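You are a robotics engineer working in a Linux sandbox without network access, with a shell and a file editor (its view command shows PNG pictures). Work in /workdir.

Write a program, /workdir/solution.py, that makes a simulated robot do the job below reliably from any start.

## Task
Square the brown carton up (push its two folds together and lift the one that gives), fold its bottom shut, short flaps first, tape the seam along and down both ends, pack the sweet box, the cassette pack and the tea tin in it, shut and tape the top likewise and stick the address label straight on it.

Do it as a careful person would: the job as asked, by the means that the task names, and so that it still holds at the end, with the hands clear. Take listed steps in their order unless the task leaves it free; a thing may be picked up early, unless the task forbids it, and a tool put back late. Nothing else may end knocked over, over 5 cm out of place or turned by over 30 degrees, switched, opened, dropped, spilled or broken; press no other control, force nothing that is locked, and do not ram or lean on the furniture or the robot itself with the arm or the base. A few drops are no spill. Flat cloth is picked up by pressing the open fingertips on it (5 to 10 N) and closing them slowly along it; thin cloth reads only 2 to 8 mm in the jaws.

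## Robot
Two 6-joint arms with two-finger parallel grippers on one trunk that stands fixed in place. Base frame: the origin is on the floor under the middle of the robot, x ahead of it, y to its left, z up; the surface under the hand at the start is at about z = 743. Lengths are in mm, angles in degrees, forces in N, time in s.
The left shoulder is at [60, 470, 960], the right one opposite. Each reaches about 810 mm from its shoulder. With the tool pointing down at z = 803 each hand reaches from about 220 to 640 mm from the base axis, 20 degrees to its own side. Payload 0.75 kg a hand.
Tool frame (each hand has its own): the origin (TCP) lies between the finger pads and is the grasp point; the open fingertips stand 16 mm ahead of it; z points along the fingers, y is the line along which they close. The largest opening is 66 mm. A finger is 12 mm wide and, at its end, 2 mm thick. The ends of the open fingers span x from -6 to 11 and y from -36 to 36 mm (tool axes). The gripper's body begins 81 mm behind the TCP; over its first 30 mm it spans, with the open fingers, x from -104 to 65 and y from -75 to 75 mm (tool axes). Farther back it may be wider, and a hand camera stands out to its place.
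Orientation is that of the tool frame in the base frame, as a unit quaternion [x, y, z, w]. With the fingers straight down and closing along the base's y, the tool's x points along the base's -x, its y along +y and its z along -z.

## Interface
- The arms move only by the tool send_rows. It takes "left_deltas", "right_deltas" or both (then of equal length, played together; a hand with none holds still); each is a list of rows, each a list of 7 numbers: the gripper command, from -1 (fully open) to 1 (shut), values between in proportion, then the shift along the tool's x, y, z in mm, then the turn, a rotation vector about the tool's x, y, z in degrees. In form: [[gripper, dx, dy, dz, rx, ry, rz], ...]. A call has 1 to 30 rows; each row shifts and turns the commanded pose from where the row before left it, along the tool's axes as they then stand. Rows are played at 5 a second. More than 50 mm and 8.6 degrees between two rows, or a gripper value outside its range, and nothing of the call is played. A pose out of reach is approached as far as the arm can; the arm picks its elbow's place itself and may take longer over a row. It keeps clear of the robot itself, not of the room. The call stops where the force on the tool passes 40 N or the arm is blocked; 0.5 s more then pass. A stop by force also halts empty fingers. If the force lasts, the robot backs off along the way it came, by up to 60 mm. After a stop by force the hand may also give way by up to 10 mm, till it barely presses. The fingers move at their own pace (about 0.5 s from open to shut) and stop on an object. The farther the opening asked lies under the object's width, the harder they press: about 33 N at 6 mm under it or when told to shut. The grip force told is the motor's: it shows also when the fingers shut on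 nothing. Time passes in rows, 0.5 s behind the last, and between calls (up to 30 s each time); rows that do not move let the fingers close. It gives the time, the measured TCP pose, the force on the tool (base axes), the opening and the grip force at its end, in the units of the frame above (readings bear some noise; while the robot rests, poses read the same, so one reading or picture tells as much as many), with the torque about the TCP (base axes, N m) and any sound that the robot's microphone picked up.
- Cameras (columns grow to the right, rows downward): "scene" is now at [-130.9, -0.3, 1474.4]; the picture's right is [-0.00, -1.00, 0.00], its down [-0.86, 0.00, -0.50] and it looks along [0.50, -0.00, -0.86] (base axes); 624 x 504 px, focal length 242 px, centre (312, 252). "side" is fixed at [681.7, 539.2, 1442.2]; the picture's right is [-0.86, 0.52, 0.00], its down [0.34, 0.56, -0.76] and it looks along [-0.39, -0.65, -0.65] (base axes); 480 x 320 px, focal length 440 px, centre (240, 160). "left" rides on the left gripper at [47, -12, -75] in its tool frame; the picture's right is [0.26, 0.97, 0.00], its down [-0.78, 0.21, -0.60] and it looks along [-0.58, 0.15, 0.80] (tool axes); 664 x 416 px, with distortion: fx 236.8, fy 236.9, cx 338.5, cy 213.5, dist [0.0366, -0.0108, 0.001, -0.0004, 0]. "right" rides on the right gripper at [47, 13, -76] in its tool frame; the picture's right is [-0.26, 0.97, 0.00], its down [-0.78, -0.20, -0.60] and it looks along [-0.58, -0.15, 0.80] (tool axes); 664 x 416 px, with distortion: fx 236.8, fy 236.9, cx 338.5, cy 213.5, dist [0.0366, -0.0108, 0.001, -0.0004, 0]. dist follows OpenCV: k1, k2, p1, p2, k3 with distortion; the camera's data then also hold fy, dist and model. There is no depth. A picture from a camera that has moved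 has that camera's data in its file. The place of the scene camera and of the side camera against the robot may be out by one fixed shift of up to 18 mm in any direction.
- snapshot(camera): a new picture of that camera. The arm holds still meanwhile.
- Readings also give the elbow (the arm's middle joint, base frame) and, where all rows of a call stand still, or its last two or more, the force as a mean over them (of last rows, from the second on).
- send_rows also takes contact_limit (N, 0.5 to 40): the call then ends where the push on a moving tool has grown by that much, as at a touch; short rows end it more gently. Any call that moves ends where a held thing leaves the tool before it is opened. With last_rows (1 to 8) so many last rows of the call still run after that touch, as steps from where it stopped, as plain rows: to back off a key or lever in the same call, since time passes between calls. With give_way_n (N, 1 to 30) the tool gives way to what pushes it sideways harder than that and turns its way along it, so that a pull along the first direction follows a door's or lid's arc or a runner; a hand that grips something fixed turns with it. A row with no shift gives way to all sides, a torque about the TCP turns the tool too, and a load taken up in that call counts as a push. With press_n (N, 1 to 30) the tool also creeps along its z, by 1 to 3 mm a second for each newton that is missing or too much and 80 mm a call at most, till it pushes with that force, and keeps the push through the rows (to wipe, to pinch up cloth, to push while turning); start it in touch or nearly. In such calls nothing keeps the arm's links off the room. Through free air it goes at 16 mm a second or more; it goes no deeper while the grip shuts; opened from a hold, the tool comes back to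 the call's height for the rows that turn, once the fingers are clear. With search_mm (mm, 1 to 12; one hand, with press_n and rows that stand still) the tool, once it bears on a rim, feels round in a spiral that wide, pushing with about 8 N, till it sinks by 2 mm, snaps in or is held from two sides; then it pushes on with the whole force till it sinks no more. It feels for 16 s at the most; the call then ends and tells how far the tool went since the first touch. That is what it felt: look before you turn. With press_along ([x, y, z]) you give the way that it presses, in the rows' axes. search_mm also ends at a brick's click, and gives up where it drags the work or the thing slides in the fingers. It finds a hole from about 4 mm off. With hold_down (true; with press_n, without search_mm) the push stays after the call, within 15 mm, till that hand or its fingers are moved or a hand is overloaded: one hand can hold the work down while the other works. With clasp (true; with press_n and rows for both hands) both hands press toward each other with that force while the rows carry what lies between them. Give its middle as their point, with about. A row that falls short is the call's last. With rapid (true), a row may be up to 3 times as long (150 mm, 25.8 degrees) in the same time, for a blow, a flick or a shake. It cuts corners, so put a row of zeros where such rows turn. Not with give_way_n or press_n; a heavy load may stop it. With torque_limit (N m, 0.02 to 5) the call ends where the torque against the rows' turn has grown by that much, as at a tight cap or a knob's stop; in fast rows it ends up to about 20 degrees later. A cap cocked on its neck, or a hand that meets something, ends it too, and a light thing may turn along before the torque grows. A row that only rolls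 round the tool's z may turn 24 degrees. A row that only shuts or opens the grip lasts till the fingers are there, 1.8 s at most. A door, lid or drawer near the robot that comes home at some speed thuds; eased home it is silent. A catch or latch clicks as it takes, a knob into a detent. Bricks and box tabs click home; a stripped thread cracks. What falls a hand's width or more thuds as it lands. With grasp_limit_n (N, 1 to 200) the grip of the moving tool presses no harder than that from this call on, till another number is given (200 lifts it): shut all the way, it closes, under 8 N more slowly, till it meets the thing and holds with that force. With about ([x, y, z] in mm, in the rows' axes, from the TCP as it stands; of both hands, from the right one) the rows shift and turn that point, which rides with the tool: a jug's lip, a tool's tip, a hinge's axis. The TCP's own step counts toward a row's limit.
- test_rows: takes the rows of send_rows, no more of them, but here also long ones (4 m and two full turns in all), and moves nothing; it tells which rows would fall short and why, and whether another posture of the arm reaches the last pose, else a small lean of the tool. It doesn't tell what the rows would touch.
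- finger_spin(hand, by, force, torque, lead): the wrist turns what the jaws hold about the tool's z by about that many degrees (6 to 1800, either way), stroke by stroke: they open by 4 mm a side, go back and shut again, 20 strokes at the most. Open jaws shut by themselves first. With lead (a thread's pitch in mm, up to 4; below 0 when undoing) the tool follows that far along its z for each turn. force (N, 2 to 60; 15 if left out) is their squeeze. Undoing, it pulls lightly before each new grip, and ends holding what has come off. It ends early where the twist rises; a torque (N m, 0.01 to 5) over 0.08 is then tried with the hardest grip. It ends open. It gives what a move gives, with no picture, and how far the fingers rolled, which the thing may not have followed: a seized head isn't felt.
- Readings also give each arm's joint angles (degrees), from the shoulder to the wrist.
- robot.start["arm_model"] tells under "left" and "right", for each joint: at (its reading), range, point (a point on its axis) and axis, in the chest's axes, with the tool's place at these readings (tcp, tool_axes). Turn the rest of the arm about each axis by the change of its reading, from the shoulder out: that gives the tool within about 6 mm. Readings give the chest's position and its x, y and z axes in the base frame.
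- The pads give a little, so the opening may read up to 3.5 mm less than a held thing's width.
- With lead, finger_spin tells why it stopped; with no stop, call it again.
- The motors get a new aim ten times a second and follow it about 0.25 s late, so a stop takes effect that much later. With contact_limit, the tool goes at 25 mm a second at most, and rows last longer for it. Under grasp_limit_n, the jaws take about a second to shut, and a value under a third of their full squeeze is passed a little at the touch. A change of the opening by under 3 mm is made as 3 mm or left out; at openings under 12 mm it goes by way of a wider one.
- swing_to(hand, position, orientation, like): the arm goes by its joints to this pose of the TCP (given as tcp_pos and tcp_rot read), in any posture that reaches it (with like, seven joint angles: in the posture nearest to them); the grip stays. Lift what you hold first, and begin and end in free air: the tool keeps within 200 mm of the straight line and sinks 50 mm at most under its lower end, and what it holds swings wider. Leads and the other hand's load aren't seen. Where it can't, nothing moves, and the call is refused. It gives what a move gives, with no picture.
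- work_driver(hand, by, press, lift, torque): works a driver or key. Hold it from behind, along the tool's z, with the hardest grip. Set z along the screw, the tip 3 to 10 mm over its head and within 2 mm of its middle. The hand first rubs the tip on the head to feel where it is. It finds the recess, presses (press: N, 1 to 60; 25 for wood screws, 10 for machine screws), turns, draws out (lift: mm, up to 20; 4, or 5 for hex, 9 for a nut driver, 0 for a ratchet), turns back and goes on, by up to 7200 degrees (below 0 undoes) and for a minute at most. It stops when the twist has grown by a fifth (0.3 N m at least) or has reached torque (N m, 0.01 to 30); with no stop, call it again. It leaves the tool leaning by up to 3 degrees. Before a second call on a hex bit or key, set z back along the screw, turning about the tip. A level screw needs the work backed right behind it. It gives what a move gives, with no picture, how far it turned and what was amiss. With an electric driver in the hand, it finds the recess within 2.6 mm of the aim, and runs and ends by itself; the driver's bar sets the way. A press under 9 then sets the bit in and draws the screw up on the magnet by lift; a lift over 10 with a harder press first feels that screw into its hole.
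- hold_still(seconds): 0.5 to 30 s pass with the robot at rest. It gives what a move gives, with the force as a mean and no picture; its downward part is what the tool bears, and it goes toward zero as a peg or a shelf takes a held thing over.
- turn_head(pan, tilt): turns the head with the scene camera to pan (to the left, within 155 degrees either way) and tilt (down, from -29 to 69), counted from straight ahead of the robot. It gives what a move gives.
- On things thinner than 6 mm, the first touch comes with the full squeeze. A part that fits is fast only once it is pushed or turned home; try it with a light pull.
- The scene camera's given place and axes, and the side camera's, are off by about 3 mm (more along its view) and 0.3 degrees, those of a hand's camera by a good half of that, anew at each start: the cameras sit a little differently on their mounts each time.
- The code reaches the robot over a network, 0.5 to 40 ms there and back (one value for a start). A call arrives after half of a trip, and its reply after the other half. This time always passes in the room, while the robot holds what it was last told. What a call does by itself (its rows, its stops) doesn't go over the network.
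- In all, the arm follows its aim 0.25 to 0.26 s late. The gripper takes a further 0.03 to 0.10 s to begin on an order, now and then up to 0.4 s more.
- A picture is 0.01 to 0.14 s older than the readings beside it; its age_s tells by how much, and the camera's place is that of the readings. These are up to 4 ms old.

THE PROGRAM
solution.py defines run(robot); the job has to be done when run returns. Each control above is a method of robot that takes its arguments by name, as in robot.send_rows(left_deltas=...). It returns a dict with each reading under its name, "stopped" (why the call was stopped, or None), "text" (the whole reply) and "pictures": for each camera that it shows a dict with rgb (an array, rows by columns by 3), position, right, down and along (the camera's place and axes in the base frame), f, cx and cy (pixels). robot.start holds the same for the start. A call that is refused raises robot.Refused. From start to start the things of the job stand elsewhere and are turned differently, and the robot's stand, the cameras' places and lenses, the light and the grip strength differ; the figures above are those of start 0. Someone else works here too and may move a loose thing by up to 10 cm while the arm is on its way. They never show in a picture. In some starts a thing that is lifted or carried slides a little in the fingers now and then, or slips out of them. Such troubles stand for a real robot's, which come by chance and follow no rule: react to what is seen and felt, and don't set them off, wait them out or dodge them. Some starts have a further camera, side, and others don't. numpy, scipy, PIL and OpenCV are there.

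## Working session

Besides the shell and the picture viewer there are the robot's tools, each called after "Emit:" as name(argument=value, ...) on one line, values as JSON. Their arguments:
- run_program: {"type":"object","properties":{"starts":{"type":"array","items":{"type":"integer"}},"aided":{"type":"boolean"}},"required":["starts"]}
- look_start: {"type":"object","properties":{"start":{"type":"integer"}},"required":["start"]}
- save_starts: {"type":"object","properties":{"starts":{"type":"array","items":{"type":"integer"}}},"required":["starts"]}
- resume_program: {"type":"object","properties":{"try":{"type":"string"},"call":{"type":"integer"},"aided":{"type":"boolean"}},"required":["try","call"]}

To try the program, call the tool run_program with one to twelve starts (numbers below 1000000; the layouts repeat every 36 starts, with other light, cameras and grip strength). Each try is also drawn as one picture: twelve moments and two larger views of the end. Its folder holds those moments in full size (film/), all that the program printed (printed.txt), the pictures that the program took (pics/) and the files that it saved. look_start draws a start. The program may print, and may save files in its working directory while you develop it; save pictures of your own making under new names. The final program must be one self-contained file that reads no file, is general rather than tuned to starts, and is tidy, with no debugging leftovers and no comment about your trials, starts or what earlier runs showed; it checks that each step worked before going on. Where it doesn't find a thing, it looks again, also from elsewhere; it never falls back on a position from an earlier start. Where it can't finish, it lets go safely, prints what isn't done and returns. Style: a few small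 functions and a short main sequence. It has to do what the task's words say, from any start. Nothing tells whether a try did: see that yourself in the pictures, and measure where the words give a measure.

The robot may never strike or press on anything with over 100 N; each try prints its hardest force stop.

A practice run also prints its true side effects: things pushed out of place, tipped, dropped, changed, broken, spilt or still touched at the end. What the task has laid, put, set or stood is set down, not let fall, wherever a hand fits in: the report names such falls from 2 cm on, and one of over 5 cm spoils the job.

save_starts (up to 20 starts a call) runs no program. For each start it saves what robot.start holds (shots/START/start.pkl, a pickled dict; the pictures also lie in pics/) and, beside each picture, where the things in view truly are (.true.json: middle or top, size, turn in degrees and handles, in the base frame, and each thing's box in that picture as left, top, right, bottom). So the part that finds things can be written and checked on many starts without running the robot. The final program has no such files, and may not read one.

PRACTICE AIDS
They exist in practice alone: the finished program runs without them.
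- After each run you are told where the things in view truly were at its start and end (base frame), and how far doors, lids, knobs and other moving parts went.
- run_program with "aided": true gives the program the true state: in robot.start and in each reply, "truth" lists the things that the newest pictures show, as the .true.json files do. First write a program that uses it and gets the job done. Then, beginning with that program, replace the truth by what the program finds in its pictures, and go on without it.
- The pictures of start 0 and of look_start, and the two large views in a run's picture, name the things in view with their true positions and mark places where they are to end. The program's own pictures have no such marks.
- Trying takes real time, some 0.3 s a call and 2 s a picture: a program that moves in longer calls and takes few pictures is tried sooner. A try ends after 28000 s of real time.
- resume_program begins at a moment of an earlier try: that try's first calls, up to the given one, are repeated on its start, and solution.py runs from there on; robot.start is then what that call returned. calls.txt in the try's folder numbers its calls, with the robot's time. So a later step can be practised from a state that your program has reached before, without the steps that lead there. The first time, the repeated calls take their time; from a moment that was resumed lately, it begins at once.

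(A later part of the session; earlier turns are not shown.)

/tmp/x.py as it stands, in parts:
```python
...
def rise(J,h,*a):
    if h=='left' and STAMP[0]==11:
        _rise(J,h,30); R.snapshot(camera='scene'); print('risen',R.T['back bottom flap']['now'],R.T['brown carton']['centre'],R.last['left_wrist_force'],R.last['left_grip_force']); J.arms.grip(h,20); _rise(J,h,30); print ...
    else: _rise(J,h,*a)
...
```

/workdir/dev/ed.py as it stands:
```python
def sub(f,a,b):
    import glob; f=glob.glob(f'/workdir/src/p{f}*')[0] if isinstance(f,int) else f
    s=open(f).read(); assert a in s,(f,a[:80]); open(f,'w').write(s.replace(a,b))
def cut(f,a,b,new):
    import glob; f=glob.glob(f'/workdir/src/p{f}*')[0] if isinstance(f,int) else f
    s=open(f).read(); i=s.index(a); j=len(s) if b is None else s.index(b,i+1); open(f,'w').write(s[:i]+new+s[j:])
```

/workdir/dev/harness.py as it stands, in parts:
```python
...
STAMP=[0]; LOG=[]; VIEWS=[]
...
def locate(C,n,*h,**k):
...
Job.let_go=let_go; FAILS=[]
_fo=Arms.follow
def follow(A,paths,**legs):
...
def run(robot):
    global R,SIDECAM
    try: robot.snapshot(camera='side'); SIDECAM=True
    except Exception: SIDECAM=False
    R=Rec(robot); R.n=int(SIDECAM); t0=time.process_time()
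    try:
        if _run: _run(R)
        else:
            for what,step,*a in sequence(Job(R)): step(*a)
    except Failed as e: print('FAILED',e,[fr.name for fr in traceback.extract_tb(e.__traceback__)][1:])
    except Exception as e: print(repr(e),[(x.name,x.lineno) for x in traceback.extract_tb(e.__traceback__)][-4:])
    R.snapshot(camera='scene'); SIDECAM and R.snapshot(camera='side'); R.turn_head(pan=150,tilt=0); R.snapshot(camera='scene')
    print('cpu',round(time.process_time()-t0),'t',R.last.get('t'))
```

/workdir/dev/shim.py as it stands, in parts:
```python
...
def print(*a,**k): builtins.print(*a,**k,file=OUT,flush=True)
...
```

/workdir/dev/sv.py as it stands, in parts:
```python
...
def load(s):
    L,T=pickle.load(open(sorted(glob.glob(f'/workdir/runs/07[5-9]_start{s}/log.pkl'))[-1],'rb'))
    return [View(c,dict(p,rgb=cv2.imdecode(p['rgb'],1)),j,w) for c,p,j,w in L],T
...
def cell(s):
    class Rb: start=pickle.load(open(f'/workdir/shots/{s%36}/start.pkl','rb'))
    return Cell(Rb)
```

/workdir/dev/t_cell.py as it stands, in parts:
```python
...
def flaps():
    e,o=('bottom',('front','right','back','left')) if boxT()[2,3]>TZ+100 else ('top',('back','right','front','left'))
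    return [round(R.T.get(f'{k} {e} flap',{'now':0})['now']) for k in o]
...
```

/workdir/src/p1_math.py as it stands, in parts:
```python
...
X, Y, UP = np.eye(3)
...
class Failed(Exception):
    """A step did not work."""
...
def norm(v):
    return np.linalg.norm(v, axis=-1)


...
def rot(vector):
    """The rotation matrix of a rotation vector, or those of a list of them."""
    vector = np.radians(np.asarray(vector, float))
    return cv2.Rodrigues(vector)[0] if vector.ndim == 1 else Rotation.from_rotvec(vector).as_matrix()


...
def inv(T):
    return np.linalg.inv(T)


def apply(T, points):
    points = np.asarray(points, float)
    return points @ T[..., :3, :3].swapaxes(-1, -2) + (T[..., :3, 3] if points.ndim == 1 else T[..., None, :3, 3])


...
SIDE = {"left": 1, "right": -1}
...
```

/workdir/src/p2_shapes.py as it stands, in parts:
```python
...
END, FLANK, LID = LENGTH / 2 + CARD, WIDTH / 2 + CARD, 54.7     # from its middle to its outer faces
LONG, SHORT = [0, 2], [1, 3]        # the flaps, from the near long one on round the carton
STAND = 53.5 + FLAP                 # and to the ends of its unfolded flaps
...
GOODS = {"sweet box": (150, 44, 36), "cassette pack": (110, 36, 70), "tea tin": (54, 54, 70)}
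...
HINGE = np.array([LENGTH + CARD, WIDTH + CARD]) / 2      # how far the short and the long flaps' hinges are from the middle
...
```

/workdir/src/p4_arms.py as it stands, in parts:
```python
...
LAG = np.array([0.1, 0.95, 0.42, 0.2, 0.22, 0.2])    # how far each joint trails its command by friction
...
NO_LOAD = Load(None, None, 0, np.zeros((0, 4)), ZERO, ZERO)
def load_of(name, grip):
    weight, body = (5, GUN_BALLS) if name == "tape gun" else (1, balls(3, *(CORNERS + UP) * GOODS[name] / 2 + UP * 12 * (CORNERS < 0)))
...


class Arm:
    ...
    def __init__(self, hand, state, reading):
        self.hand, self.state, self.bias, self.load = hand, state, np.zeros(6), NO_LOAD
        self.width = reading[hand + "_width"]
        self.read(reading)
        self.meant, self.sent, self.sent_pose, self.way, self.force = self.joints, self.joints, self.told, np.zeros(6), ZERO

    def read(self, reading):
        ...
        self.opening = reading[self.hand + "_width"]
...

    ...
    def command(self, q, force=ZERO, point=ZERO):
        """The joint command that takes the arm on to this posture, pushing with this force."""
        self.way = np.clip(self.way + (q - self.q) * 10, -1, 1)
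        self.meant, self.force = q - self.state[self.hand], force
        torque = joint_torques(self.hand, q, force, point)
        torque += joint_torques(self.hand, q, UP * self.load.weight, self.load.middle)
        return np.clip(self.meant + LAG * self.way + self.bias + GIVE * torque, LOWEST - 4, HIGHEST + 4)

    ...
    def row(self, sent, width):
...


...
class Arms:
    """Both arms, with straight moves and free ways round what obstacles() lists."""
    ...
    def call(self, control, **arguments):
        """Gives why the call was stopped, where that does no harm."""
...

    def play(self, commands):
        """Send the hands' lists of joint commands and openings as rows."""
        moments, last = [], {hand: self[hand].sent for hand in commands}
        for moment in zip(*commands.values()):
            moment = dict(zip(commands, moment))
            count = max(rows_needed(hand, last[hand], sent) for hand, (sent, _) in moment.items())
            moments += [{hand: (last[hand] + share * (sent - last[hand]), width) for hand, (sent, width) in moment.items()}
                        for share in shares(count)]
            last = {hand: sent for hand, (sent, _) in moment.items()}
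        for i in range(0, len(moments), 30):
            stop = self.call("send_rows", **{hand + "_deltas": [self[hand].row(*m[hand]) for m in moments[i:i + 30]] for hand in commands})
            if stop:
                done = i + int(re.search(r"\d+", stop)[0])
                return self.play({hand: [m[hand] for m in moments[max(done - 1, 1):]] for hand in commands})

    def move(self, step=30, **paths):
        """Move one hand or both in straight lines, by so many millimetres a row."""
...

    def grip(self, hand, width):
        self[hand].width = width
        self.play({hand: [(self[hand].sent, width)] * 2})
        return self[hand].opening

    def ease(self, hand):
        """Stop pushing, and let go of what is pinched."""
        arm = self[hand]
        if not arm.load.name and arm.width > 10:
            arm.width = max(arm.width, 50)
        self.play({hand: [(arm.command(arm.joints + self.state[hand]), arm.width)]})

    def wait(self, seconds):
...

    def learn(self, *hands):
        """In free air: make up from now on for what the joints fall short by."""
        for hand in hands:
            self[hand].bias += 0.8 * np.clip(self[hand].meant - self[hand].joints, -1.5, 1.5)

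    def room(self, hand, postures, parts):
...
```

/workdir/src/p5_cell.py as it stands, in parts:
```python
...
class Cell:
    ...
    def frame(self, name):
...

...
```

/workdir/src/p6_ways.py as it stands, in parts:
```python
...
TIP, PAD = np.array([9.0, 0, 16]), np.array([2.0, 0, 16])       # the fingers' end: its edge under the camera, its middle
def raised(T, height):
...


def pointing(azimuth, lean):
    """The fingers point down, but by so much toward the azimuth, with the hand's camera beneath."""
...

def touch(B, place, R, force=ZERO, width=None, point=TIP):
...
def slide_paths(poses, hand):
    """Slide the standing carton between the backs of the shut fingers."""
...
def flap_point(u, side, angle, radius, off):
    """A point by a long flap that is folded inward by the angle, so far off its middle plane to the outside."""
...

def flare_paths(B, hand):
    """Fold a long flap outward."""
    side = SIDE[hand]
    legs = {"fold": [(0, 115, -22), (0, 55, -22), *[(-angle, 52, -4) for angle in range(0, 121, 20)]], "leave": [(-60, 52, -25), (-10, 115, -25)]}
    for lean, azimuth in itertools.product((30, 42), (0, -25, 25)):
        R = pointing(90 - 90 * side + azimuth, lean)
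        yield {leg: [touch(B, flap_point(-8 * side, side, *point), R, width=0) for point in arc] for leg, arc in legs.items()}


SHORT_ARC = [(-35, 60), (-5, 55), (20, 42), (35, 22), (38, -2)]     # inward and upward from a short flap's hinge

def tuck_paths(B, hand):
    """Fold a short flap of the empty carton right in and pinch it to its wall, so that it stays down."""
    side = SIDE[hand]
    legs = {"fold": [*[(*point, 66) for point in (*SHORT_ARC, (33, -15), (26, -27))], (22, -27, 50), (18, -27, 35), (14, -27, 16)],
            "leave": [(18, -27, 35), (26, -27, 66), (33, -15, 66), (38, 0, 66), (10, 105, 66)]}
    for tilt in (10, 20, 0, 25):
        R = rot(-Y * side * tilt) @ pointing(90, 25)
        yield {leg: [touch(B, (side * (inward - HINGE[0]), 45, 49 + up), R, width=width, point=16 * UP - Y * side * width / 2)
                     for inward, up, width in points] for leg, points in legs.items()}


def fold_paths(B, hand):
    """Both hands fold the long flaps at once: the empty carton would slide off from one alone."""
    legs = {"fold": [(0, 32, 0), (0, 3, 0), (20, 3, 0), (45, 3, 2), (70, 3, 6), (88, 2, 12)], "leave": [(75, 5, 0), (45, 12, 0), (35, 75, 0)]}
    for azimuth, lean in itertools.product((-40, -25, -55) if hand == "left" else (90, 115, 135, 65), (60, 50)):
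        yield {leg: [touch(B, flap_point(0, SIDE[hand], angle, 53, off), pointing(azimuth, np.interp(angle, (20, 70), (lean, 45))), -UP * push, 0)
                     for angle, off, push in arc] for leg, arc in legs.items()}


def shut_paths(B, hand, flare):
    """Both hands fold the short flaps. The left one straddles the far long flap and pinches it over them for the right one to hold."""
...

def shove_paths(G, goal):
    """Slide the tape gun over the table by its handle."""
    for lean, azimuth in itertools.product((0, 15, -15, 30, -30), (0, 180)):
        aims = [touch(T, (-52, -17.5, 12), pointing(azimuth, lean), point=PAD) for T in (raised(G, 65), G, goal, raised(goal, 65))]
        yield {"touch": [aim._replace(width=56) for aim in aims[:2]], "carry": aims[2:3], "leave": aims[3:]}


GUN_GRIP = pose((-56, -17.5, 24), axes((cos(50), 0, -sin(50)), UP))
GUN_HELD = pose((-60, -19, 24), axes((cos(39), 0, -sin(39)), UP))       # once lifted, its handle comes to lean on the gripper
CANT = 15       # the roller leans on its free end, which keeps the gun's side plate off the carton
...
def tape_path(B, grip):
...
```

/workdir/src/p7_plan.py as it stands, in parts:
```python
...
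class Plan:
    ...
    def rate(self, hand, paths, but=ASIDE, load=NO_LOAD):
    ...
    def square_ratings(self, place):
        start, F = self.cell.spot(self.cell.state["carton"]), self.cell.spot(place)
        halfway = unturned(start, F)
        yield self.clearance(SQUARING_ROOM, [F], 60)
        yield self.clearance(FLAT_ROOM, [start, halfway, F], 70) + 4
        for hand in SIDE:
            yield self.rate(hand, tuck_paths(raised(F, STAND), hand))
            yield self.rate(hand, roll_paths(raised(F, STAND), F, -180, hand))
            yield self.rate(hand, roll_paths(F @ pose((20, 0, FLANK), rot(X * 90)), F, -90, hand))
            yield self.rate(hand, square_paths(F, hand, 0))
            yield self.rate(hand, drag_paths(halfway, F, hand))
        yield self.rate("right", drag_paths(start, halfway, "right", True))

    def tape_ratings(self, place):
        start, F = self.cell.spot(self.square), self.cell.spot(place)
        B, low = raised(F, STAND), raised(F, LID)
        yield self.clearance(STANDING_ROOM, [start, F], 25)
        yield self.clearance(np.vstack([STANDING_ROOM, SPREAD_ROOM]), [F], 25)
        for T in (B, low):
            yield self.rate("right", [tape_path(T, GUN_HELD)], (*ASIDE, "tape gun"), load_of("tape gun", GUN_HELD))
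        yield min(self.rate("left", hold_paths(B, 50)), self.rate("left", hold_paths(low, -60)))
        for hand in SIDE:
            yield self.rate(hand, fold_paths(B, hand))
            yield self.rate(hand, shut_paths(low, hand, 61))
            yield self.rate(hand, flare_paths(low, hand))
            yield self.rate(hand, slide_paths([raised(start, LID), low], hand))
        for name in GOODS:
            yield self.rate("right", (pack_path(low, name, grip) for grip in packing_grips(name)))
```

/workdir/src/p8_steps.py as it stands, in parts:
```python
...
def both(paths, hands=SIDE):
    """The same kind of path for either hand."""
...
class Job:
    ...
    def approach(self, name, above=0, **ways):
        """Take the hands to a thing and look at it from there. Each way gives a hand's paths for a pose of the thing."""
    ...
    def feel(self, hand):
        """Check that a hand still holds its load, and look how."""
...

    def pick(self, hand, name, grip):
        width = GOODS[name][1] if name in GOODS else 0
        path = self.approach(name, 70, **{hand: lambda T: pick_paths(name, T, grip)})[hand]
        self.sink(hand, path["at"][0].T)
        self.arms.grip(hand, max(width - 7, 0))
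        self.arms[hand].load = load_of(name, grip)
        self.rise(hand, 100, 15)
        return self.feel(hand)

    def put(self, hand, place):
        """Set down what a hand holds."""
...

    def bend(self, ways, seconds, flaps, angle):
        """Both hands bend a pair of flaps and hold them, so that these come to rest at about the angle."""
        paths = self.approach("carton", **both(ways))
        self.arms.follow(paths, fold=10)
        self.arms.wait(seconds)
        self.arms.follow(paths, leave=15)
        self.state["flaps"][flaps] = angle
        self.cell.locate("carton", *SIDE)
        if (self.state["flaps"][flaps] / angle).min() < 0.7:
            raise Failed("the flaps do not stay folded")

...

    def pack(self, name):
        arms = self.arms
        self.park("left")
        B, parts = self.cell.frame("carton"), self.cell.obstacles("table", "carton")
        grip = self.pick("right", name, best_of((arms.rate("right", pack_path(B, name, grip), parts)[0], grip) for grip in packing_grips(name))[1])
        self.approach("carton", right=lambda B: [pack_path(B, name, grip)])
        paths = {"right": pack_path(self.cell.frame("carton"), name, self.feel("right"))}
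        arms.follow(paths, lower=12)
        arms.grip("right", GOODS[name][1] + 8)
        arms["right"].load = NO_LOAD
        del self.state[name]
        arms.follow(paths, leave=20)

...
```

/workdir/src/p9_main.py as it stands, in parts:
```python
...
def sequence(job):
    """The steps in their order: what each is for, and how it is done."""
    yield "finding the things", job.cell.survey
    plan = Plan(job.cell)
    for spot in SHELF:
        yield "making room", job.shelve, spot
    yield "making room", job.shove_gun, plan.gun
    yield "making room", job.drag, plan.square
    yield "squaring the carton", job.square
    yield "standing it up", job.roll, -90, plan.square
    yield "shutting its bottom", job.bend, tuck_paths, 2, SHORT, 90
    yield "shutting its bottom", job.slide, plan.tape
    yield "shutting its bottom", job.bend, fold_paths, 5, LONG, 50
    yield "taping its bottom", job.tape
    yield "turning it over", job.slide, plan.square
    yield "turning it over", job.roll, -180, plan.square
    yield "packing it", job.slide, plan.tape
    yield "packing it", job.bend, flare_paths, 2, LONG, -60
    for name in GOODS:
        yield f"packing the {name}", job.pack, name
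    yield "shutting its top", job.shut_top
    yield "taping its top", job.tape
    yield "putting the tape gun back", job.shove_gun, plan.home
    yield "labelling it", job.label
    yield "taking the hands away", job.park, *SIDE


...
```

```bash
cd /workdir && ./outs
```

```text
== 082_start5
11:tape@218 (89) (52 91 52 88) (409 -102 -42 0) m fold 0 7 (-4 6 -2)(0 0 0) (3 3 -1)(0 0 1) 89.1
(89) (66 91 67 88) (409 -102 -42 0) m fold 1 9 (0 -1 7)(0 0 -2) (3 3 0)(0 0 0) 89.1
(89) (73 91 73 89) (406 -98 -42 0) m fold 2 11 (5 -8 7)(3 -1 5) (4 4 0)(0 0 0) 89.0
(87) (74 90 72 89) (403 -105 -46 0) m hold 0 13 (-4 6 4)(0 0 6) (4 3 0)(0 0 0) 87.4
(87) (78 90 78 89) (403 -105 -46 0) m hold 1 15 (0 0 8)(-1 -2 10) (3 4 0)(0 0 0) 87.4
(87) (90 90 90 90) (405 -104 -46 0) m hold 2 17 (2 -3 22)(0 -1 -2) (4 3 0)(0 0 0) 87.4
 m near 0 36 (1 -1 24)(0 -1 -2) (6 4 -4)(0 -1 2) rol (159 2 -18) 90 (-54 -17 22) 21.6
 m near 1 38 (1 -2 25)(0 -1 -2) (0 0 -2)(1 -1 5) rol (157 3 -56) 91 (-54 -17 22) 21.6
 m up 0 40 (1 -1 24)(0 -1 -2) (4 4 -4)(0 0 0) rol (137 0 -62) 90 (-55 -18 22) 21.6
 m up 1 42 (1 -2 26)(0 -1 -2) (3 -3 -8)(-2 2 -1) rol (129 24 -50) 99 (-55 -17 20) 22.4
 m up 2 44 (2 -1 25)(0 -1 -2) (-1 -7 -7)(-1 1 4) rol (129 27 2) 101 (-57 -16 20) 22.4
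 m up 3 46 (1 -2 24)(0 -1 -2) (4 3 -3)(-2 4 -1) rol (121 27 14) 111 (-56 -16 20) 22.4
 m up 4 48 (1 -1 24)(0 -1 -2) (4 3 -2)(-2 2 -3) rol (95 28 18) 115 (-57 -17 21) 22.0
 m up 5 50 (1 -2 23)(0 -1 -2) (-0 -1 -5)(-3 2 -4) rol (74 29 19) 114 (-57 -17 20) 22.0
 m up 6 52 (2 -2 23)(0 -1 -2) (-3 -2 2)(-3 5 -4) rol (54 33 19) 114 (-57 -17 20) 21.6
 m up 7 54 (1 -2 23)(0 -1 -2) (3 2 4)(-4 3 -5) rol (26 31 19) 114 (-57 -16 20) 21.6
 m aside 0 56 (-4 4 2)(-1 -1 -2) (4 2 4)(-4 3 -4) rol (26 31 19) 114 (-57 -17 20) 21.6
 m aside 1 58 (-6 5 1)(-1 0 -1) (4 2 4)(-4 3 -4) rol (26 31 19) 114 (-57 -17 20) 21.6
 m aside 2 60 (2 -2 2)(1 0 -1) (5 2 3)(-4 3 -4) rol (26 31 19) 114 (-57 -17 20) 21.6
 m aside 3 62 (2 -3 26)(0 -1 -2) (4 2 2)(-4 3 -4) rol (26 31 19) 114 (-57 -17 20) 21.6
 m along 0 64 (0 0 28)(2 0 -2) (0 -4 3)(-2 4 -4) rol (-85 34 19) 114 (-57 -17 20) 22.4
 m along 1 66 (0 -1 31)(2 0 -2) (-1 -3 -6)(-2 3 -8) rol (-114 30 16) 114 (-56 -18 20) 22.0
 m along 2 68 (1 0 28)(2 0 -2) (-1 -5 -6)(1 0 0) rol (-129 37 26) 109 (-57 -18 20) 21.6
 m along 3 70 (0 0 29)(2 0 -2) (2 -7 -4)(-1 0 -1) rol (-143 39 -4) 93 (-57 -20 20) 21.6
 m down 0 72 (1 0 27)(2 0 -2) (-7 13 -5)(-3 2 -12) rol (-130 41 -7) 90 (-57 -19 20) 21.6
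 m down 1 74 (-1 0 28)(2 0 -2) (-7 6 -3)(-6 2 -5) rol (-131 47 -35) 91 (-56 -19 20) 21.6
 m cut 0 76 (-0 0 29)(2 0 -2) (-3 10 -5)(-5 4 -6) rol (-132 46 -48) 95 (-56 -18 20) 22.0
 m cut 1 78 (0 -1 29)(2 0 -2) (0 -7 -4)(-1 0 0) rol (-158 40 -46) 96 (-56 -19 20) 22.0
 m cut 2 80 (-1 0 30)(2 0 -2) (0 0 -6)(-2 1 -6) rol (-171 27 34) 98 (-55 -19 20) 22.0
  o6 held tape  err (18 0 -24) 8
risen 53.2 [346.0, -158.0, 862.0] [-0.8, 0.2, -2.7] 23.1
opened 53.2 [346.0, -158.0, 862.0] [-1.0, 1.1, -3.0]
cpu 1 t 473.0
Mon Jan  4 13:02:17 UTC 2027
```

```bash
cd /workdir && cat dev/sv.py && cat > /tmp/a.py <<'EOF'
exec(open('/workdir/dev/sv.py').read())
for r in ('080_start5','082_start5'):
  for fn in sorted(glob.glob(f'runs/{r}/obs*.pkl')):
    o=pickle.load(open(fn,'rb'))
    if o['kind']=='held':
        g=o['true']; print(fn,g[:3,3].round(1),np.degrees(np.arcsin(-g[2,2])).round(1),apply(inv(g),(-157,-17.5,43)).round(1),o['T']['red tape gun'])
EOF
python3 /tmp/a.py; ls runs/082_start5/pics | tail -42 | tr '\n' ' '
```

```text
import sys; sys.excepthook=lambda t,e,b:print(t.__name__,e,[(x.filename[-12:],x.lineno) for x in __import__("traceback").extract_tb(b,99)][-4:])
import sys,pickle,glob,time
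for f in sorted(glob.glob('/workdir/src/p[1-9]*.py')): exec(compile(open(f).read(),f,'exec'))
np.set_printoptions(precision=1,suppress=True,linewidth=200)
def load(s):
    L,T=pickle.load(open(sorted(glob.glob(f'/workdir/runs/07[5-9]_start{s}/log.pkl'))[-1],'rb'))
    return [View(c,dict(p,rgb=cv2.imdecode(p['rgb'],1)),j,w) for c,p,j,w in L],T
def show(view,state,parts,sc=1,crop=None,others=()):
    im=cv2.resize(view.rgb,None,fx=sc,fy=sc,interpolation=cv2.INTER_CUBIC)
    uv=view.project(state,stroke_ends(parts,*seen_strokes(view,state,parts,others)))
    for a,b in (uv+.5)*sc-.5: cv2.line(im,tuple(((a*.7+b*.3)*16).astype(int).tolist()),tuple(((a*.3+b*.7)*16).astype(int).tolist()),(0,255,0),1,cv2.LINE_AA,4)
    return im if crop is None else im[int(crop[1]*sc):int(crop[3]*sc),int(crop[0]*sc):int(crop[2]*sc)]
def sheet(ims,cols,name='a'):
    h,w=max(i.shape[0] for i in ims),max(i.shape[1] for i in ims); W=np.zeros((h*-(-len(ims)//cols),w*cols,3),np.uint8)
    for k,i in enumerate(ims): W[k//cols*h:k//cols*h+i.shape[0],k%cols*w:k%cols*w+i.shape[1]]=i
    cv2.imwrite(f'/workdir/v/{name}.png',W[...,::-1])
TN={'tape gun':'red tape gun','feeder':'label feeder','carton':'brown carton'}
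def tru(T,n):
    t=T.get(TN.get(n,n))
    if t is None: return np.full(3,np.nan)
    return np.array([*(np.array(t['centre']))[:2],t['yaw']])
def err(C,T,n): e=C.state[n][:3]-tru(T,n); e[2]=wrap(e[2],180 if n in GOODS else 360)*(n!='tea tin'); return e
def f(a,d=0): return '('+' '.join(f'{x:.{d}f}' for x in np.ravel(a))+')'
def cell(s):
    class Rb: start=pickle.load(open(f'/workdir/shots/{s%36}/start.pkl','rb'))
    return Cell(Rb)
runs/080_start5/obs005.pkl [-56.7 -18.1  22.4] 48.7 [-61.7  -0.9 -81.8] {'name': 'red tape gun', 'centre': [495.0, -460.0, 863.0], 'size': [307.0, 125.0, 58.0], 'yaw': 35.0, 'tilt': 4, 'foot_top_z': [825.0, 900.0], 'handles': [[429.0, -528.0, 860.0]], 'n': 30}
runs/080_start5/obs007.pkl [-55.  -16.6  22.6] 47.6 [-61.6   0.4 -83.8] {'name': 'red tape gun', 'centre': [535.0, -226.0, 1046.0], 'size': [307.0, 125.0, 58.0], 'yaw': -55.0, 'tilt': 91, 'foot_top_z': [882.0, 1209.0], 'handles': [[514.0, -196.0, 1134.0]], 'n': 36}
runs/080_start5/obs008.pkl [-57.7 -18.   20.8] 39.2 [-45.5  -3.6 -90.9] {'name': 'red tape gun', 'centre': [500.0, -460.0, 817.0], 'size': [307.0, 125.0, 58.0], 'yaw': 34.0, 'tilt': 9, 'foot_top_z': [764.0, 870.0], 'handles': [[433.0, -525.0, 831.0]], 'n': 49}
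runs/082_start5/obs003.pkl [-54.9 -17.8  21.9] 49.7 [-64.1  -0.9 -82.2] {'name': 'red tape gun', 'centre': [495.0, -461.0, 865.0], 'size': [307.0, 125.0, 58.0], 'yaw': 35.0, 'tilt': 4, 'foot_top_z': [824.0, 905.0], 'handles': [[429.0, -529.0, 860.0]], 'n': 28}
runs/082_start5/obs005.pkl [-54.4 -17.4  22. ] 49.5 [-64.4  -1.8 -82.6] {'name': 'red tape gun', 'centre': [533.0, -225.0, 1041.0], 'size': [307.0, 125.0, 58.0], 'yaw': -57.0, 'tilt': 90, 'foot_top_z': [878.0, 1204.0], 'handles': [[514.0, -195.0, 1129.0]], 'n': 34}
runs/082_start5/obs006.pkl [-57.2 -17.7  19.9] 40.2 [-46.7  -2.2 -91.2] {'name': 'red tape gun', 'centre': [503.0, -459.0, 817.0], 'size': [307.0, 125.0, 58.0], 'yaw': 34.0, 'tilt': 8, 'foot_top_z': [764.0, 869.0], 'handles': [[437.0, -525.0, 830.0]], 'n': 84}
310_side.json 310_side.png 312_side.json 312_side.png 314_side.json 314_side.png 317_side.json 317_side.png 319_side.json 319_side.png 321_side.json 321_side.png 323_side.json 323_side.png 325_side.json 325_side.png 327_side.json 327_side.png 329_side.json 329_side.png 331_side.json 331_side.png 333_side.json 333_side.png 336_side.json 336_side.png 339_right.json 339_right.png 340_scene.json 340_scene.png 344_scene.json 344_scene.png 345_right.json 345_right.png 347_scene.json 347_scene.png 350_scene.json 350_scene.png 351_side.json 351_side.png 353_scene.json 353_scene.png 
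```

```bash
cd /workdir && cat > /tmp/e.py <<'EOF'
import sys; sys.path.insert(0,'dev')
from ed import *
sub(4,'def play(self, commands):','def play(self, commands, **options):')
sub(4,'''            stop = self.call("send_rows", **{hand + "_deltas": [self[hand].row(*m[hand]) for m in moments[i:i + 30]] for hand in commands})
''','''            rows = {hand + "_deltas": [self[hand].row(*m[hand]) for m in moments[i:i + 30]] for hand in commands}
            stop = self.call("send_rows", **rows, **options)
''')
sub(4,'''    def grip(self, hand, width):
        self[hand].width = width
        self.play({hand: [(self[hand].sent, width)] * 2})
''','''    def grip(self, hand, width, **options):
        self[hand].width = width
        self.play({hand: [(self[hand].sent, width)] * 2}, **options)
''')
sub(8,'''        self.arms.grip(hand, max(width - 7, 0))
        self.arms[hand].load = load_of(name, grip)
        self.rise(hand, 100, 15)
''','''        self.arms.grip(hand, max(width - 7, 0), grasp_limit_n=200 if name in GOODS else 12)
        self.arms[hand].load = load_of(name, grip if name in GOODS else GUN_HELD)
        self.rise(hand, 100, 15)
        self.arms.grip(hand, max(width - 7, 0), grasp_limit_n=200)
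''')
sub(8,'''    def pick(self, hand, name, grip):
''','''    def pick(self, hand, name, grip):
        """Lift a thing. The tape gun is held loosely at first, so that its handle comes to lean on the gripper."""
''')
sub(6,"       # once lifted, its handle comes to lean on the gripper","")
EOF
python3 /tmp/e.py; ./mk TRUTH=2 MAXF=0 CK=runs/080_start5/ck11.pkl MARK=11,20
```

```text
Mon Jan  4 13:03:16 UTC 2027
resume at call 217
```

Emit:
resume_program(try="080_start5", call=217, aided=true)

```text
start 5: the program ran to its end; ended at 724 s after 184 calls; force stops 0; side effects: carton front top is still touched; carton back top is still touched; picture: runs/083_start5/film.png
truly, at the start (base frame, mm): brown carton middle [451.0, -71.0, 735.0], turned -57.0 degrees; sweet box middle [362.0, 150.0, 751.0], turned -19.0 degrees; brown carton inside top [411.0, -97.0, 812.0], turned -57.0 degrees; cassette pack middle [386.0, 256.0, 768.0], turned -171.0 degrees; tea tin middle [499.0, 345.0, 768.0], turned 88.0 degrees; address label middle [578.0, 166.0, 808.0], turned -72.0 degrees; brown carton left bottom flap middle [359.0, -89.0, 741.0], turned to 0.0 degrees (shut 90.0, open 0.0); brown carton front bottom flap middle [374.0, -121.0, 735.0], turned to 0.0 degrees (shut 90.0, open 0.0); brown carton left wall middle [432.0, -41.0, 741.0], turned to 2.0 degrees (shut 90.0, open 0.0); brown carton back bottom flap middle [456.0, -246.0, 744.0], turned to 0.0 degrees (shut 90.0, open 0.0); brown carton left top flap middle [505.0, 6.0, 741.0], turned to 0.0 degrees (shut 90.0, open 0.0); brown carton back wall middle [533.0, -196.0, 744.0], turned to 178.0 degrees (shut 90.0, open 0.0); brown carton front top flap middle [527.0, -21.0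, 735.0], turned to 0.0 degrees (shut 90.0, open 0.0); brown carton back top flap middle [609.0, -146.0, 744.0], turned to 0.0 degrees (shut 90.0, open 0.0); label feeder middle [614.0, 178.0, 771.0], turned -72.0 degrees; red tape gun middle [495.0, -461.0, 762.0], turned 36.0 degrees
truly, at the end (base frame, mm): brown carton middle [479.0, -67.0, 788.0], turned -56.0 degrees; cassette pack middle [380.0, -105.0, 775.0], turned 131.0 degrees; address label middle [578.0, 166.0, 808.0], turned -72.0 degrees; brown carton front top flap middle [448.0, -89.0, 841.0], turned to 90.3 degrees (shut 90.0, open 0.0); brown carton right top flap middle [458.0, -175.0, 837.0], turned to 90.0 degrees (shut 90.0, open 0.0); brown carton right wall middle [480.0, -206.0, 788.0], turned to 87.5 degrees (shut 90.0, open 0.0); brown carton back top flap middle [324.0, -180.0, 847.0], turned to -81.7 degrees (shut 90.0, open 0.0); brown carton left top flap middle [377.0, -51.0, 837.0], turned to 90.0 degrees (shut 90.0, open 0.0); brown carton back wall middle [356.0, -159.0, 788.0], turned to 92.5 degrees (shut 90.0, open 0.0); brown carton back bottom flap middle [387.0, -137.0, 735.0], turned to 90.1 degrees (shut 90.0, open 0.0); brown carton left wall middle [354.0, -21.0, 788.0], turned to 87.5 degrees (shut 90.0, open 0.0); brown carton leaflet middle [809.0, -139.0, 866.0], turned -88.0 degrees; red tape gun middle [498.0, -464.0, 762.0], turned 35.0 degrees; label feeder middle [614.0, 178.0, 771.0], turned -72.0 degrees
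truly, parts that move: brown carton left bottom flap turns from 90 (shut) to 0 (open) degrees: 0 at the start, 0 to 90.2 on the way, 89.8 at the end; brown carton front bottom flap turns from 90 (shut) to 0 (open) degrees: 0 at the start, 0 to 90.3 on the way, 90.1 at the end; brown carton left wall turns from 90 (shut) to 0 (open) degrees: 2 at the start, 2 to 89.1 on the way, 87.5 at the end; brown carton back bottom flap turns from 90 (shut) to 0 (open) degrees: 0 at the start, 0 to 90.3 on the way, 90.1 at the end; brown carton left top flap turns from 90 (shut) to 0 (open) degrees: 0 at the start, 0 to 95.2 on the way, 90 at the end; brown carton back wall turns from 90 (shut) to 0 (open) degrees: 178 at the start, 90.9 to 178 on the way, 92.5 at the end; brown carton front top flap turns from 90 (shut) to 0 (open) degrees: 0 at the start, -103.8 to 90.3 on the way, 90.3 at the end; brown carton back top flap turns from 90 (shut) to 0 (open) degrees: 0 at the start, -119.3 to 1.6 on the way, -81.7 at the end
```

```bash
cd /workdir && ./outs
```

```text
== 083_start5
11:tape@218  m fold 6 (5 -8 7)(2 -1 5) (3 3 -1)(0 0 1) 88.9
 m hold 7 (2 -3 21)(-1 -1 -2) (3 3 0)(0 0 0) 87.4
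 m near 26 (2 -4 22)(-1 -1 -2) (1 0 -1)(0 -1 5) rol (153 3 -57) 91 (-56 -17 22) 21.6
[27 rip, rip] [28 rip, rip]  m up 28 (2 -2 22)(-1 -2 -1) (4 2 6)(-3 3 1) rol (31 5 18) 105 (-57 -17 21) 22.0
 m aside 29 (-6 5 23)(-1 0 -1) (5 2 6)(-4 3 1) rol (30 4 17) 105 (-57 -17 21) 22.0
[30 rip, rip, rip, rip]  m along 31 (-5 5 24)(-1 0 -1) (2 -8 -4)(-1 -1 0) rol (-138 10 -8) 89 (-57 -19 21) 21.6
[32 rip, rip]  m down 32 (-6 4 23)(-1 0 -1) (-7 8 -2)(-9 3 -3) rol (-129 13 -41) 89 (-57 -19 21) 22.0
[33 snap]  m cut 34 (-5 4 24)(-1 0 -1) (0 0 -8)(-2 1 -5) rol (-175 -7 31) 90 (-56 -19 21) 22.4
  o6 held tape  err (3 -12 1) 9
12:slide@261 13:roll@275   o11 carto (92) (1 1 1 1) (380 -103 -91) 
14:slide@292 15:bend@307 16:pack@318 17:pack@338 18:pack@357 19:shut_top@376   o28 carto (92) (-66 1 -57 1) (404 -121 -43) 
20:tape@388   o29 carto (92) (-74 90 90 90) (410 -121 -50) 
  o30 carto (92) (-81 90 90 90) (417 -113 -56) 
FAILED the left arm finds no free way tape hold approach
KeyError('too many failures') [('run', 1695), ('run', 1553), ('attempt', 1546), ('let_go', 1653)]
cpu 6 t 723.5
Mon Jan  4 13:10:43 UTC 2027
```

```bash
cd /workdir && cat > /tmp/e.py <<'EOF'
import sys; sys.path.insert(0,'dev')
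from ed import *
cut(6,'def flare_paths(','    for lean, azimuth in itertools.product((30, 42)','''def flare_paths(B, hand, _):
    """Fold a long flap outward."""
    side = SIDE[hand]
    legs = {"fold": [(0, 115, -22), (0, 55, -22), *[(-angle, 52, -4) for angle in range(0, 115, 19)]], "leave": [(-60, 52, -25), (-10, 115, -25)]}
''')
sub(6,'def tuck_paths(B, hand):','def tuck_paths(B, hand, _):')
cut(6,'def fold_paths(','def shove_paths(','''def shut_paths(B, hand, angle):
    """Both hands fold the short flaps. The left one straddles the far long flap and pinches it over them for the right one to press."""
    for lean, azimuth in itertools.product((45, 55, 35), (0, 15, -15)) if hand == "left" else ():
        def aim(inward, up, tilt, width=66, back=0):
            R = rot(X * tilt) @ pointing(azimuth, lean)
            place = np.array([inward - HINGE[0], 33 - angle / 4, 49 + up]) - R[:, 2] * back
            return touch(B, place, R, width=width, point=TIP - Y * (width / 2 + 1))

        pinch, out = [aim(*SHORT_ARC[-1], 50, width) for width in (66, 55, 44, 33, 22, 22, 22, 22)], [aim(38, 3, 50, 36, 80)] * 3
        yield {"fold": [*[aim(*point, 0.8 * angle) for point in SHORT_ARC], *pinch, aim(38, 3, 50, 36), *out], "leave": out}
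    for lean, azimuth in itertools.product((35, 45, 28), (160, 135, 180)) if hand == "right" else ():
        def aim(*place, push=0):
            return touch(B, place, pointing(azimuth, lean), -UP * push, 0)

        short, over = [aim(HINGE[0] - inward, -15, 49 + up) for inward, up in SHORT_ARC], [aim(75, -15, 115), aim(50, 38, 115), *[aim(50, 38, 75)] * 3]
        yield {"fold": [*short, *short[-1:] * 5, *over, aim(50, 38, LID), aim(50, 38, LID, push=14)],
               "leave": [aim(50, 38, LID + up) for up in (10, 50, 85)]}


def fold_paths(B, hand, angle):
    """Fold a long flap on from this angle. A hand whose flap is folded already backs the carton against the other one's push."""
    legs = {"fold": [(angle, 53, 32, 0), *[(a, 53, 3, 0) for a in np.linspace(angle, 45, 5)], (70, 53, 3, 6), (88, 53, 2, 12)],
            "leave": [(75, 53, 5, 0), (45, 53, 12, 0), (35, 53, 75, 0)]}
    if angle > 35:
        legs = {"fold": [(0, -12, 32, 0), *[(0, -12, 2, 0)] * 7], "leave": [(0, up, 32, 0) for up in (-12, 20, 60)]}
    for azimuth, lean in itertools.product((-40, -25, -55) if hand == "left" else (90, 115, 135, 65), (60, 50)):
        yield {leg: [touch(B, flap_point(0, SIDE[hand], *point), pointing(azimuth, np.interp(point[0], (20, 70), (lean, 45))), -UP * push, 0)
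                     for *point, push in arc] for leg, arc in legs.items()}


def hold_path(B):
    """The left hand comes down with a finger on either long flap. Once the tape holds them, it moves beside the seam."""
    legs = {"hold": [(-55, 0, 75, 0, 66, 0), (-55, 0, 20, 0, 66, 4), (-60, 0, 3, 0, 66, 8), (-60, 0, 3, -50, 66, 8), (-60, 0, 0, -50, 66, 14)],
            "aside": [(-60, 0, 9, -50, 66, 0), (-45, 58, 8, -55, 0, 0), (-45, 58, 0, -55, 0, 0), (-45, 58, 0, -55, 0, 18)]}
    return {leg: [touch(B, (u, v, LID + up), pointing(azimuth, 50), -UP * push, width) for u, v, up, azimuth, width, push in points]
            for leg, points in legs.items()}


''')
cut(8,'    def bend(self','    def pack(self','''    def bend(self, ways, flaps, angles):
        """Both hands bend some flaps and hold them, so that these come to rest at about the angles."""
        paths = self.approach("carton", **both(lambda B, hand: ways(B, hand, self.state["flaps"][1 + SIDE[hand]])))
        self.arms.follow(paths, fold=10)
        self.arms.wait(4)
        self.arms.follow(paths, leave=15)
        self.state["flaps"][flaps] = angles
        self.cell.locate("carton", *SIDE)
        if (self.state["flaps"][flaps] / angles).min() < 0.7:
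            raise Failed("the flaps do not stay folded")

    def tape(self):
        """Hold the long flaps shut, and run the gun up one end, along the seam and down the other end."""
        arms, rest = self.arms, self.state["tape gun"].copy()
        arms.follow(self.approach("carton", left=lambda B: [hold_path(B)]), hold=10)
        self.state["flaps"][:] = 88
        grip = self.pick("right", "tape gun", GUN_GRIP)
        self.approach("carton", right=lambda B: [tape_path(B, grip)])
        B = self.cell.frame("carton")
        arms.follow({"right": tape_path(B, self.feel("right")), "left": hold_path(B)}, near=10, up=5, aside=12, along=7, down=4, cut=8)
        self.put("right", rest)
        self.rise("left")

''')
sub(9,'job.bend, tuck_paths, 2, SHORT, 90','job.bend, tuck_paths, SHORT, 90')
sub(9,'job.bend, fold_paths, 5, LONG, 50','job.bend, fold_paths, LONG, 50')
sub(9,'job.bend, flare_paths, 2, LONG, -60','job.bend, flare_paths, LONG, -60')
sub(9,'''job.shut_top
''','''job.bend, shut_paths, [*SHORT, LONG[1]], (88, 88, 50)
    yield "shutting its top", job.bend, fold_paths, LONG, 50
''')
cut(7,'        yield min(self.rate("left", hold_paths','        for name in GOODS:','''        for hand in SIDE:
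            yield min(self.rate(hand, fold_paths(B, hand, 0)), self.rate(hand, fold_paths(low, hand, 55 * SIDE[hand])))
            yield min(self.rate(hand, shut_paths(low, hand, -60)), self.rate(hand, flare_paths(low, hand, 0)))
            yield self.rate(hand, slide_paths([raised(start, LID), low], hand))
        yield min(self.rate("left", [hold_path(T)]) for T in (B, low))
''')
sub(7,'tuck_paths(raised(F, STAND), hand)','tuck_paths(raised(F, STAND), hand, 0)')
EOF
python3 /tmp/e.py; ./mk TRUTH=2 MAXF=0 CK=runs/083_start5/ck19.pkl MARK=19,20,21 VERB=1
```

```text
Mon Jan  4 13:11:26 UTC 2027
resume at call 376
```

Emit:
resume_program(try="083_start5", call=376, aided=true)

```text
start 5: the program ran to its end; ended at 788 s after 56 calls; force stops 0; side effects: carton left top is still touched; carton back top is still touched; pc gun is still touched; carton front top is still touched; picture: runs/084_start5/film.png
truly, at the start (base frame, mm): brown carton middle [451.0, -71.0, 735.0], turned -57.0 degrees; sweet box middle [362.0, 150.0, 751.0], turned -19.0 degrees; brown carton inside top [411.0, -97.0, 812.0], turned -57.0 degrees; cassette pack middle [386.0, 256.0, 768.0], turned -171.0 degrees; tea tin middle [499.0, 345.0, 768.0], turned 88.0 degrees; address label middle [578.0, 166.0, 808.0], turned -72.0 degrees; brown carton left bottom flap middle [359.0, -89.0, 741.0], turned to 0.0 degrees (shut 90.0, open 0.0); brown carton front bottom flap middle [374.0, -121.0, 735.0], turned to 0.0 degrees (shut 90.0, open 0.0); brown carton left wall middle [432.0, -41.0, 741.0], turned to 2.0 degrees (shut 90.0, open 0.0); brown carton back bottom flap middle [456.0, -246.0, 744.0], turned to 0.0 degrees (shut 90.0, open 0.0); brown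 carton left top flap middle [505.0, 6.0, 741.0], turned to 0.0 degrees (shut 90.0, open 0.0); brown carton back wall middle [533.0, -196.0, 744.0], turned to 178.0 degrees (shut 90.0, open 0.0); brown carton front top flap middle [527.0, -21.0, 735.0], turned to 0.0 degrees (shut 90.0, open 0.0); brown carton back top flap middle [609.0, -146.0, 744.0], turned to 0.0 degrees (shut 90.0, open 0.0); label feeder middle [614.0, 178.0, 771.0], turned -72.0 degrees; red tape gun middle [495.0, -461.0, 762.0], turned 36.0 degrees
truly, at the end (base frame, mm): brown carton middle [486.0, -53.0, 788.0], turned -57.0 degrees; sweet box middle [429.0, -66.0, 758.0], turned 132.0 degrees; cassette pack middle [381.0, -89.0, 775.0], turned 129.0 degrees; tea tin middle [449.0, -167.0, 775.0], turned 29.0 degrees; address label middle [578.0, 166.0, 808.0], turned -72.0 degrees; brown carton left top flap middle [382.0, -34.0, 838.0], turned to 89.4 degrees (shut 90.0, open 0.0); brown carton back top flap middle [379.0, -124.0, 869.0], turned to 42.2 degrees (shut 90.0, open 0.0); red tape gun middle [527.0, -249.0, 970.0], turned -58.0 degrees; brown carton back wall middle [358.0, -138.0, 788.0], turned to 90.3 degrees (shut 90.0, open 0.0); brown carton left wall middle [360.0, -3.0, 788.0], turned to 89.7 degrees (shut 90.0, open 0.0); brown carton front top flap middle [454.0, -74.0, 846.0], turned to 83.0 degrees (shut 90.0, open 0.0); brown carton back bottom flap middle [390.0, -117.0, 735.0], turned to 90.0 degrees (shut 90.0, open 0.0); brown carton right top flap middle [462.0, -158.0, 838.0], turned to 89.2 degrees (shut 90.0, open 0.0); brown carton front bottom flap middle [454.0, -74.0, 735.0], turned to 90.0 degrees (shut 90.0, open 0.0); brown carton right bottom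 flap middle [462.0, -158.0, 739.0], turned to 89.7 degrees (shut 90.0, open 0.0); brown carton right wall middle [483.0, -189.0, 788.0], turned to 89.7 degrees (shut 90.0, open 0.0)
truly, parts that move: brown carton left bottom flap turns from 90 (shut) to 0 (open) degrees: 0 at the start, 0 to 90.2 on the way, 89.8 at the end; brown carton front bottom flap turns from 90 (shut) to 0 (open) degrees: 0 at the start, 0 to 90.3 on the way, 90 at the end; brown carton left wall turns from 90 (shut) to 0 (open) degrees: 2 at the start, 2 to 89.7 on the way, 89.7 at the end; brown carton back bottom flap turns from 90 (shut) to 0 (open) degrees: 0 at the start, 0 to 90.3 on the way, 90 at the end; brown carton left top flap turns from 90 (shut) to 0 (open) degrees: 0 at the start, 0 to 105.8 on the way, 89.4 at the end; brown carton back wall turns from 90 (shut) to 0 (open) degrees: 178 at the start, 90.3 to 178 on the way, 90.3 at the end; brown carton front top flap turns from 90 (shut) to 0 (open) degrees: 0 at the start, -103.8 to 90.3 on the way, 83 at the end; brown carton back top flap turns from 90 (shut) to 0 (open) degrees: 0 at the start, -119.3 to 90.3 on the way, 42.2 at the end
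```

```bash
cd /workdir && ./outs
```

```text
== 084_start5
19:bend@377   o1 carto (92) (-66 1 -57 1) (404 -121 -43) 
 m fold 12 (2 -6 -3)(-2 3 -10) (6 3 23)(1 2 0) 87.5
 m leave 14 (2 -6 -2)(-2 2 -9) (0 0 -3)(-2 -2 -5) 87.5
  o2 carto (92) (-66 84 42 88) (401 -128 -44) 
20:bend@393   o3 carto (92) (-66 84 42 88) (401 -128 -44) 
 m fold 25 (7 -1 0)(7 5 -10) (-13 -13 22)(-3 -2 -2) 89.7
 m leave 27 (-2 0 -3)(0 -1 -9) (4 2 -1)(-1 2 4) 89.7
  o4 carto (90) (37 86 35 86) (404 -123 -43) 
21:tape@406   o5 carto (90) (37 86 35 86) (404 -123 -43) 
 m hold 36 (-5 0 19)(-10 -4 -5) (4 2 -1)(-2 1 5) 89.7
  o6 tape  (498 -464 35) 
  o7 held tape  err (-1 -2 6) 7
  o8 carto (90) (42 89 83 89) (422 -96 -57) 
FAILED the right hand does not get at the carton tape approach reach
KeyError('too many failures') [('run', 1679), ('run', 1537), ('attempt', 1530), ('let_go', 1637)]
cpu 3 t 787.9
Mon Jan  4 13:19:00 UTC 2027
```

```bash
cd /workdir && cat > /tmp/e.py <<'EOF'
import sys; sys.path.insert(0,'dev')
from ed import *
sub(6,'def shut_paths(B, hand, angle):','def shut_paths(B, hand, flaps):')
sub(6,'33 - angle / 4','33 - flaps[FAR] / 4')
sub(6,'0.8 * angle) for point in SHORT_ARC','0.8 * flaps[FAR]) for point in SHORT_ARC')
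cut(6,'def fold_paths(','def shove_paths(','''def fold_paths(B, hand, flaps):
    """Both hands fold the long flaps, pushing against each other. A hand whose flap is far ahead backs the carton's wall instead."""
    angle = flaps[FAR if hand == "left" else NEAR]
    legs = {"fold": [(angle, 53, 32, 0), *[(a, 53, 3, 0) for a in np.linspace(angle, 50, 5)], (70, 53, 3, 6), (88, 53, 2, 12)],
            "leave": [(75, 53, 5, 0), (45, 53, 12, 0), (35, 53, 75, 0)]}
    if angle > flaps[LONG].min() + 30:
        legs = {"fold": [(0, -12, 32, 0), *[(0, -12, 2, 0)] * 7], "leave": [(0, up, 32, 0) for up in (-12, 60)]}
    for azimuth, lean in itertools.product((-40, -25, -55) if hand == "left" else (115, 135, 90), (60, 50)):
        yield {leg: [touch(B, flap_point(0, SIDE[hand], *point), pointing(azimuth, np.interp(point[0], (20, 70), (lean, 45))), -UP * push, 0)
                     for *point, push in arc] for leg, arc in legs.items()}


def hold_path(B):
    """The left hand comes down with a finger on either long flap. Once the tape holds them, it moves beside the seam."""
    legs = {"hold": [(-62, 20, 80, 0, 66, 0), (-62, 18, 38, 0, 66, 0), (-62, 2, 20, 0, 66, 2), (-62, 0, 3, 0, 66, 6),
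                     (-60, 0, 3, -50, 66, 6), (-60, 0, 0, -50, 66, 14)],
            "aside": [(-60, 0, 9, -50, 66, 0), (-45, 58, 8, -55, 0, 0), (-45, 58, 0, -55, 0, 0), (-45, 58, 0, -55, 0, 18)]}
    return {leg: [touch(B, (u, v, LID + up), pointing(azimuth, 50), -UP * push, width) for u, v, up, azimuth, width, push in points]
            for leg, points in legs.items()}


''')
cut(8,'    def bend(self','        grip = self.pick("right", "tape gun"','''    def check_flaps(self, flaps, angles, share):
        self.state["flaps"][flaps] = angles
        self.cell.locate("carton", *SIDE)
        if (self.state["flaps"][flaps] / angles).min() < share:
            raise Failed("the flaps do not stay folded")

    def fold(self, ways):
        """Both hands fold some flaps and hold them for the card to set."""
        paths = self.approach("carton", **both(lambda B, hand: ways(B, hand, self.state["flaps"])))
        self.arms.follow(paths, fold=10)
        self.arms.wait(3)
        return paths

    def bend(self, ways, flaps, angles):
        """Fold some flaps so that they come to rest at about these angles."""
        self.arms.follow(self.fold(ways), leave=15)
        self.check_flaps(flaps, angles, 0.6)

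    def shut(self):
        """Fold the long flaps. The left hand takes both of them over and stays on the seam."""
        self.arms.move(15, left=self.fold(fold_paths)["left"]["leave"])
        self.state["flaps"][LONG] = 88, 45
        self.arms.follow(self.approach("carton", left=lambda B: [hold_path(B)]), hold=10)
        self.rise("right")
        self.check_flaps(LONG + SHORT, 88, 0.85)

    def tape(self):
        """Shut the long flaps, and run the gun up one end, along the seam and down the other end."""
        arms, rest = self.arms, self.state["tape gun"].copy()
        self.shut()
''')
sub(2,'''LONG, SHORT = [0, 2], [1, 3]        # the flaps, from the near long one on round the carton''','''LONG, SHORT = [0, 2], [1, 3]        # the flaps, counted round the carton
NEAR, FAR = LONG''')
sub(9,'''    yield "shutting its bottom", job.bend, fold_paths, LONG, 50
''','')
sub(9,'''[*SHORT, LONG[1]], (88, 88, 50)
    yield "shutting its top", job.bend, fold_paths, LONG, 50
''','''[*SHORT, FAR], (88, 88, 40)
''')
sub(7,'''fold_paths(B, hand, 0)), self.rate(hand, fold_paths(low, hand, 55 * SIDE[hand])))''','''fold_paths(B, hand, np.zeros(4))), self.rate(hand, fold_paths(low, hand, np.array([-60, 90, 40, 90]))))''')
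sub(7,'shut_paths(low, hand, -60)','shut_paths(low, hand, [-60] * 4)')
sub(4,'''        self.hand, self.state, self.bias, self.load = hand, state, np.zeros(6), NO_LOAD''','''        self.hand, self.state, self.bias, self.lag, self.load = hand, state, np.zeros(6), LAG.copy(), NO_LOAD''')
sub(4,'LAG * self.way','self.lag * self.way')
sub(4,'''            self[hand].bias += 0.8 * np.clip(self[hand].meant - self[hand].joints, -1.5, 1.5)
''','''            arm = self[hand]
            short = np.clip(arm.meant - arm.joints, -1.5, 1.5)
            arm.bias, arm.lag = arm.bias + 0.6 * short, arm.lag + 0.25 * short * arm.way
''')
sub('dev/harness.py','_fo=Arms.follow','''_call=Arms.call; JL=[]
def call(A,c,**k):
    r=_call(A,c,**k)
    for h in SIDE:
        a=A[h]
        if h+'_deltas' in k: JL.append((h,R.n,STAMP[0],a.load.weight,norm(a.force),a.sent,a.joints,a.meant,a.way,False))
    return r
Arms.call=call
_le=Arms.learn
def learn(A,*hs):
    for h in hs: a=A[h]; JL.append((h,R.n,STAMP[0],a.load.weight,norm(a.force),a.sent,a.joints,a.meant,a.way,True))
    _le(A,*hs)
Arms.learn=learn
_fo=Arms.follow''')
sub('dev/harness.py',"    print('cpu'","    pickle.dump(JL,open('joints.pkl','wb')); print('cpu'")
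EOF
python3 /tmp/e.py
python3 - <<'EOF'
import pickle
c=pickle.load(open('/workdir/runs/083_start5/ck19.pkl','rb')); c['i']=18; pickle.dump(c,open('/workdir/runs/083_start5/ck18b.pkl','wb'))
EOF
./mk TRUTH=2 MAXF=0 CK=runs/083_start5/ck18b.pkl MARK=19 VERB=1
```

```text
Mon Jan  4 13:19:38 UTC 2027
resume at call 376
```

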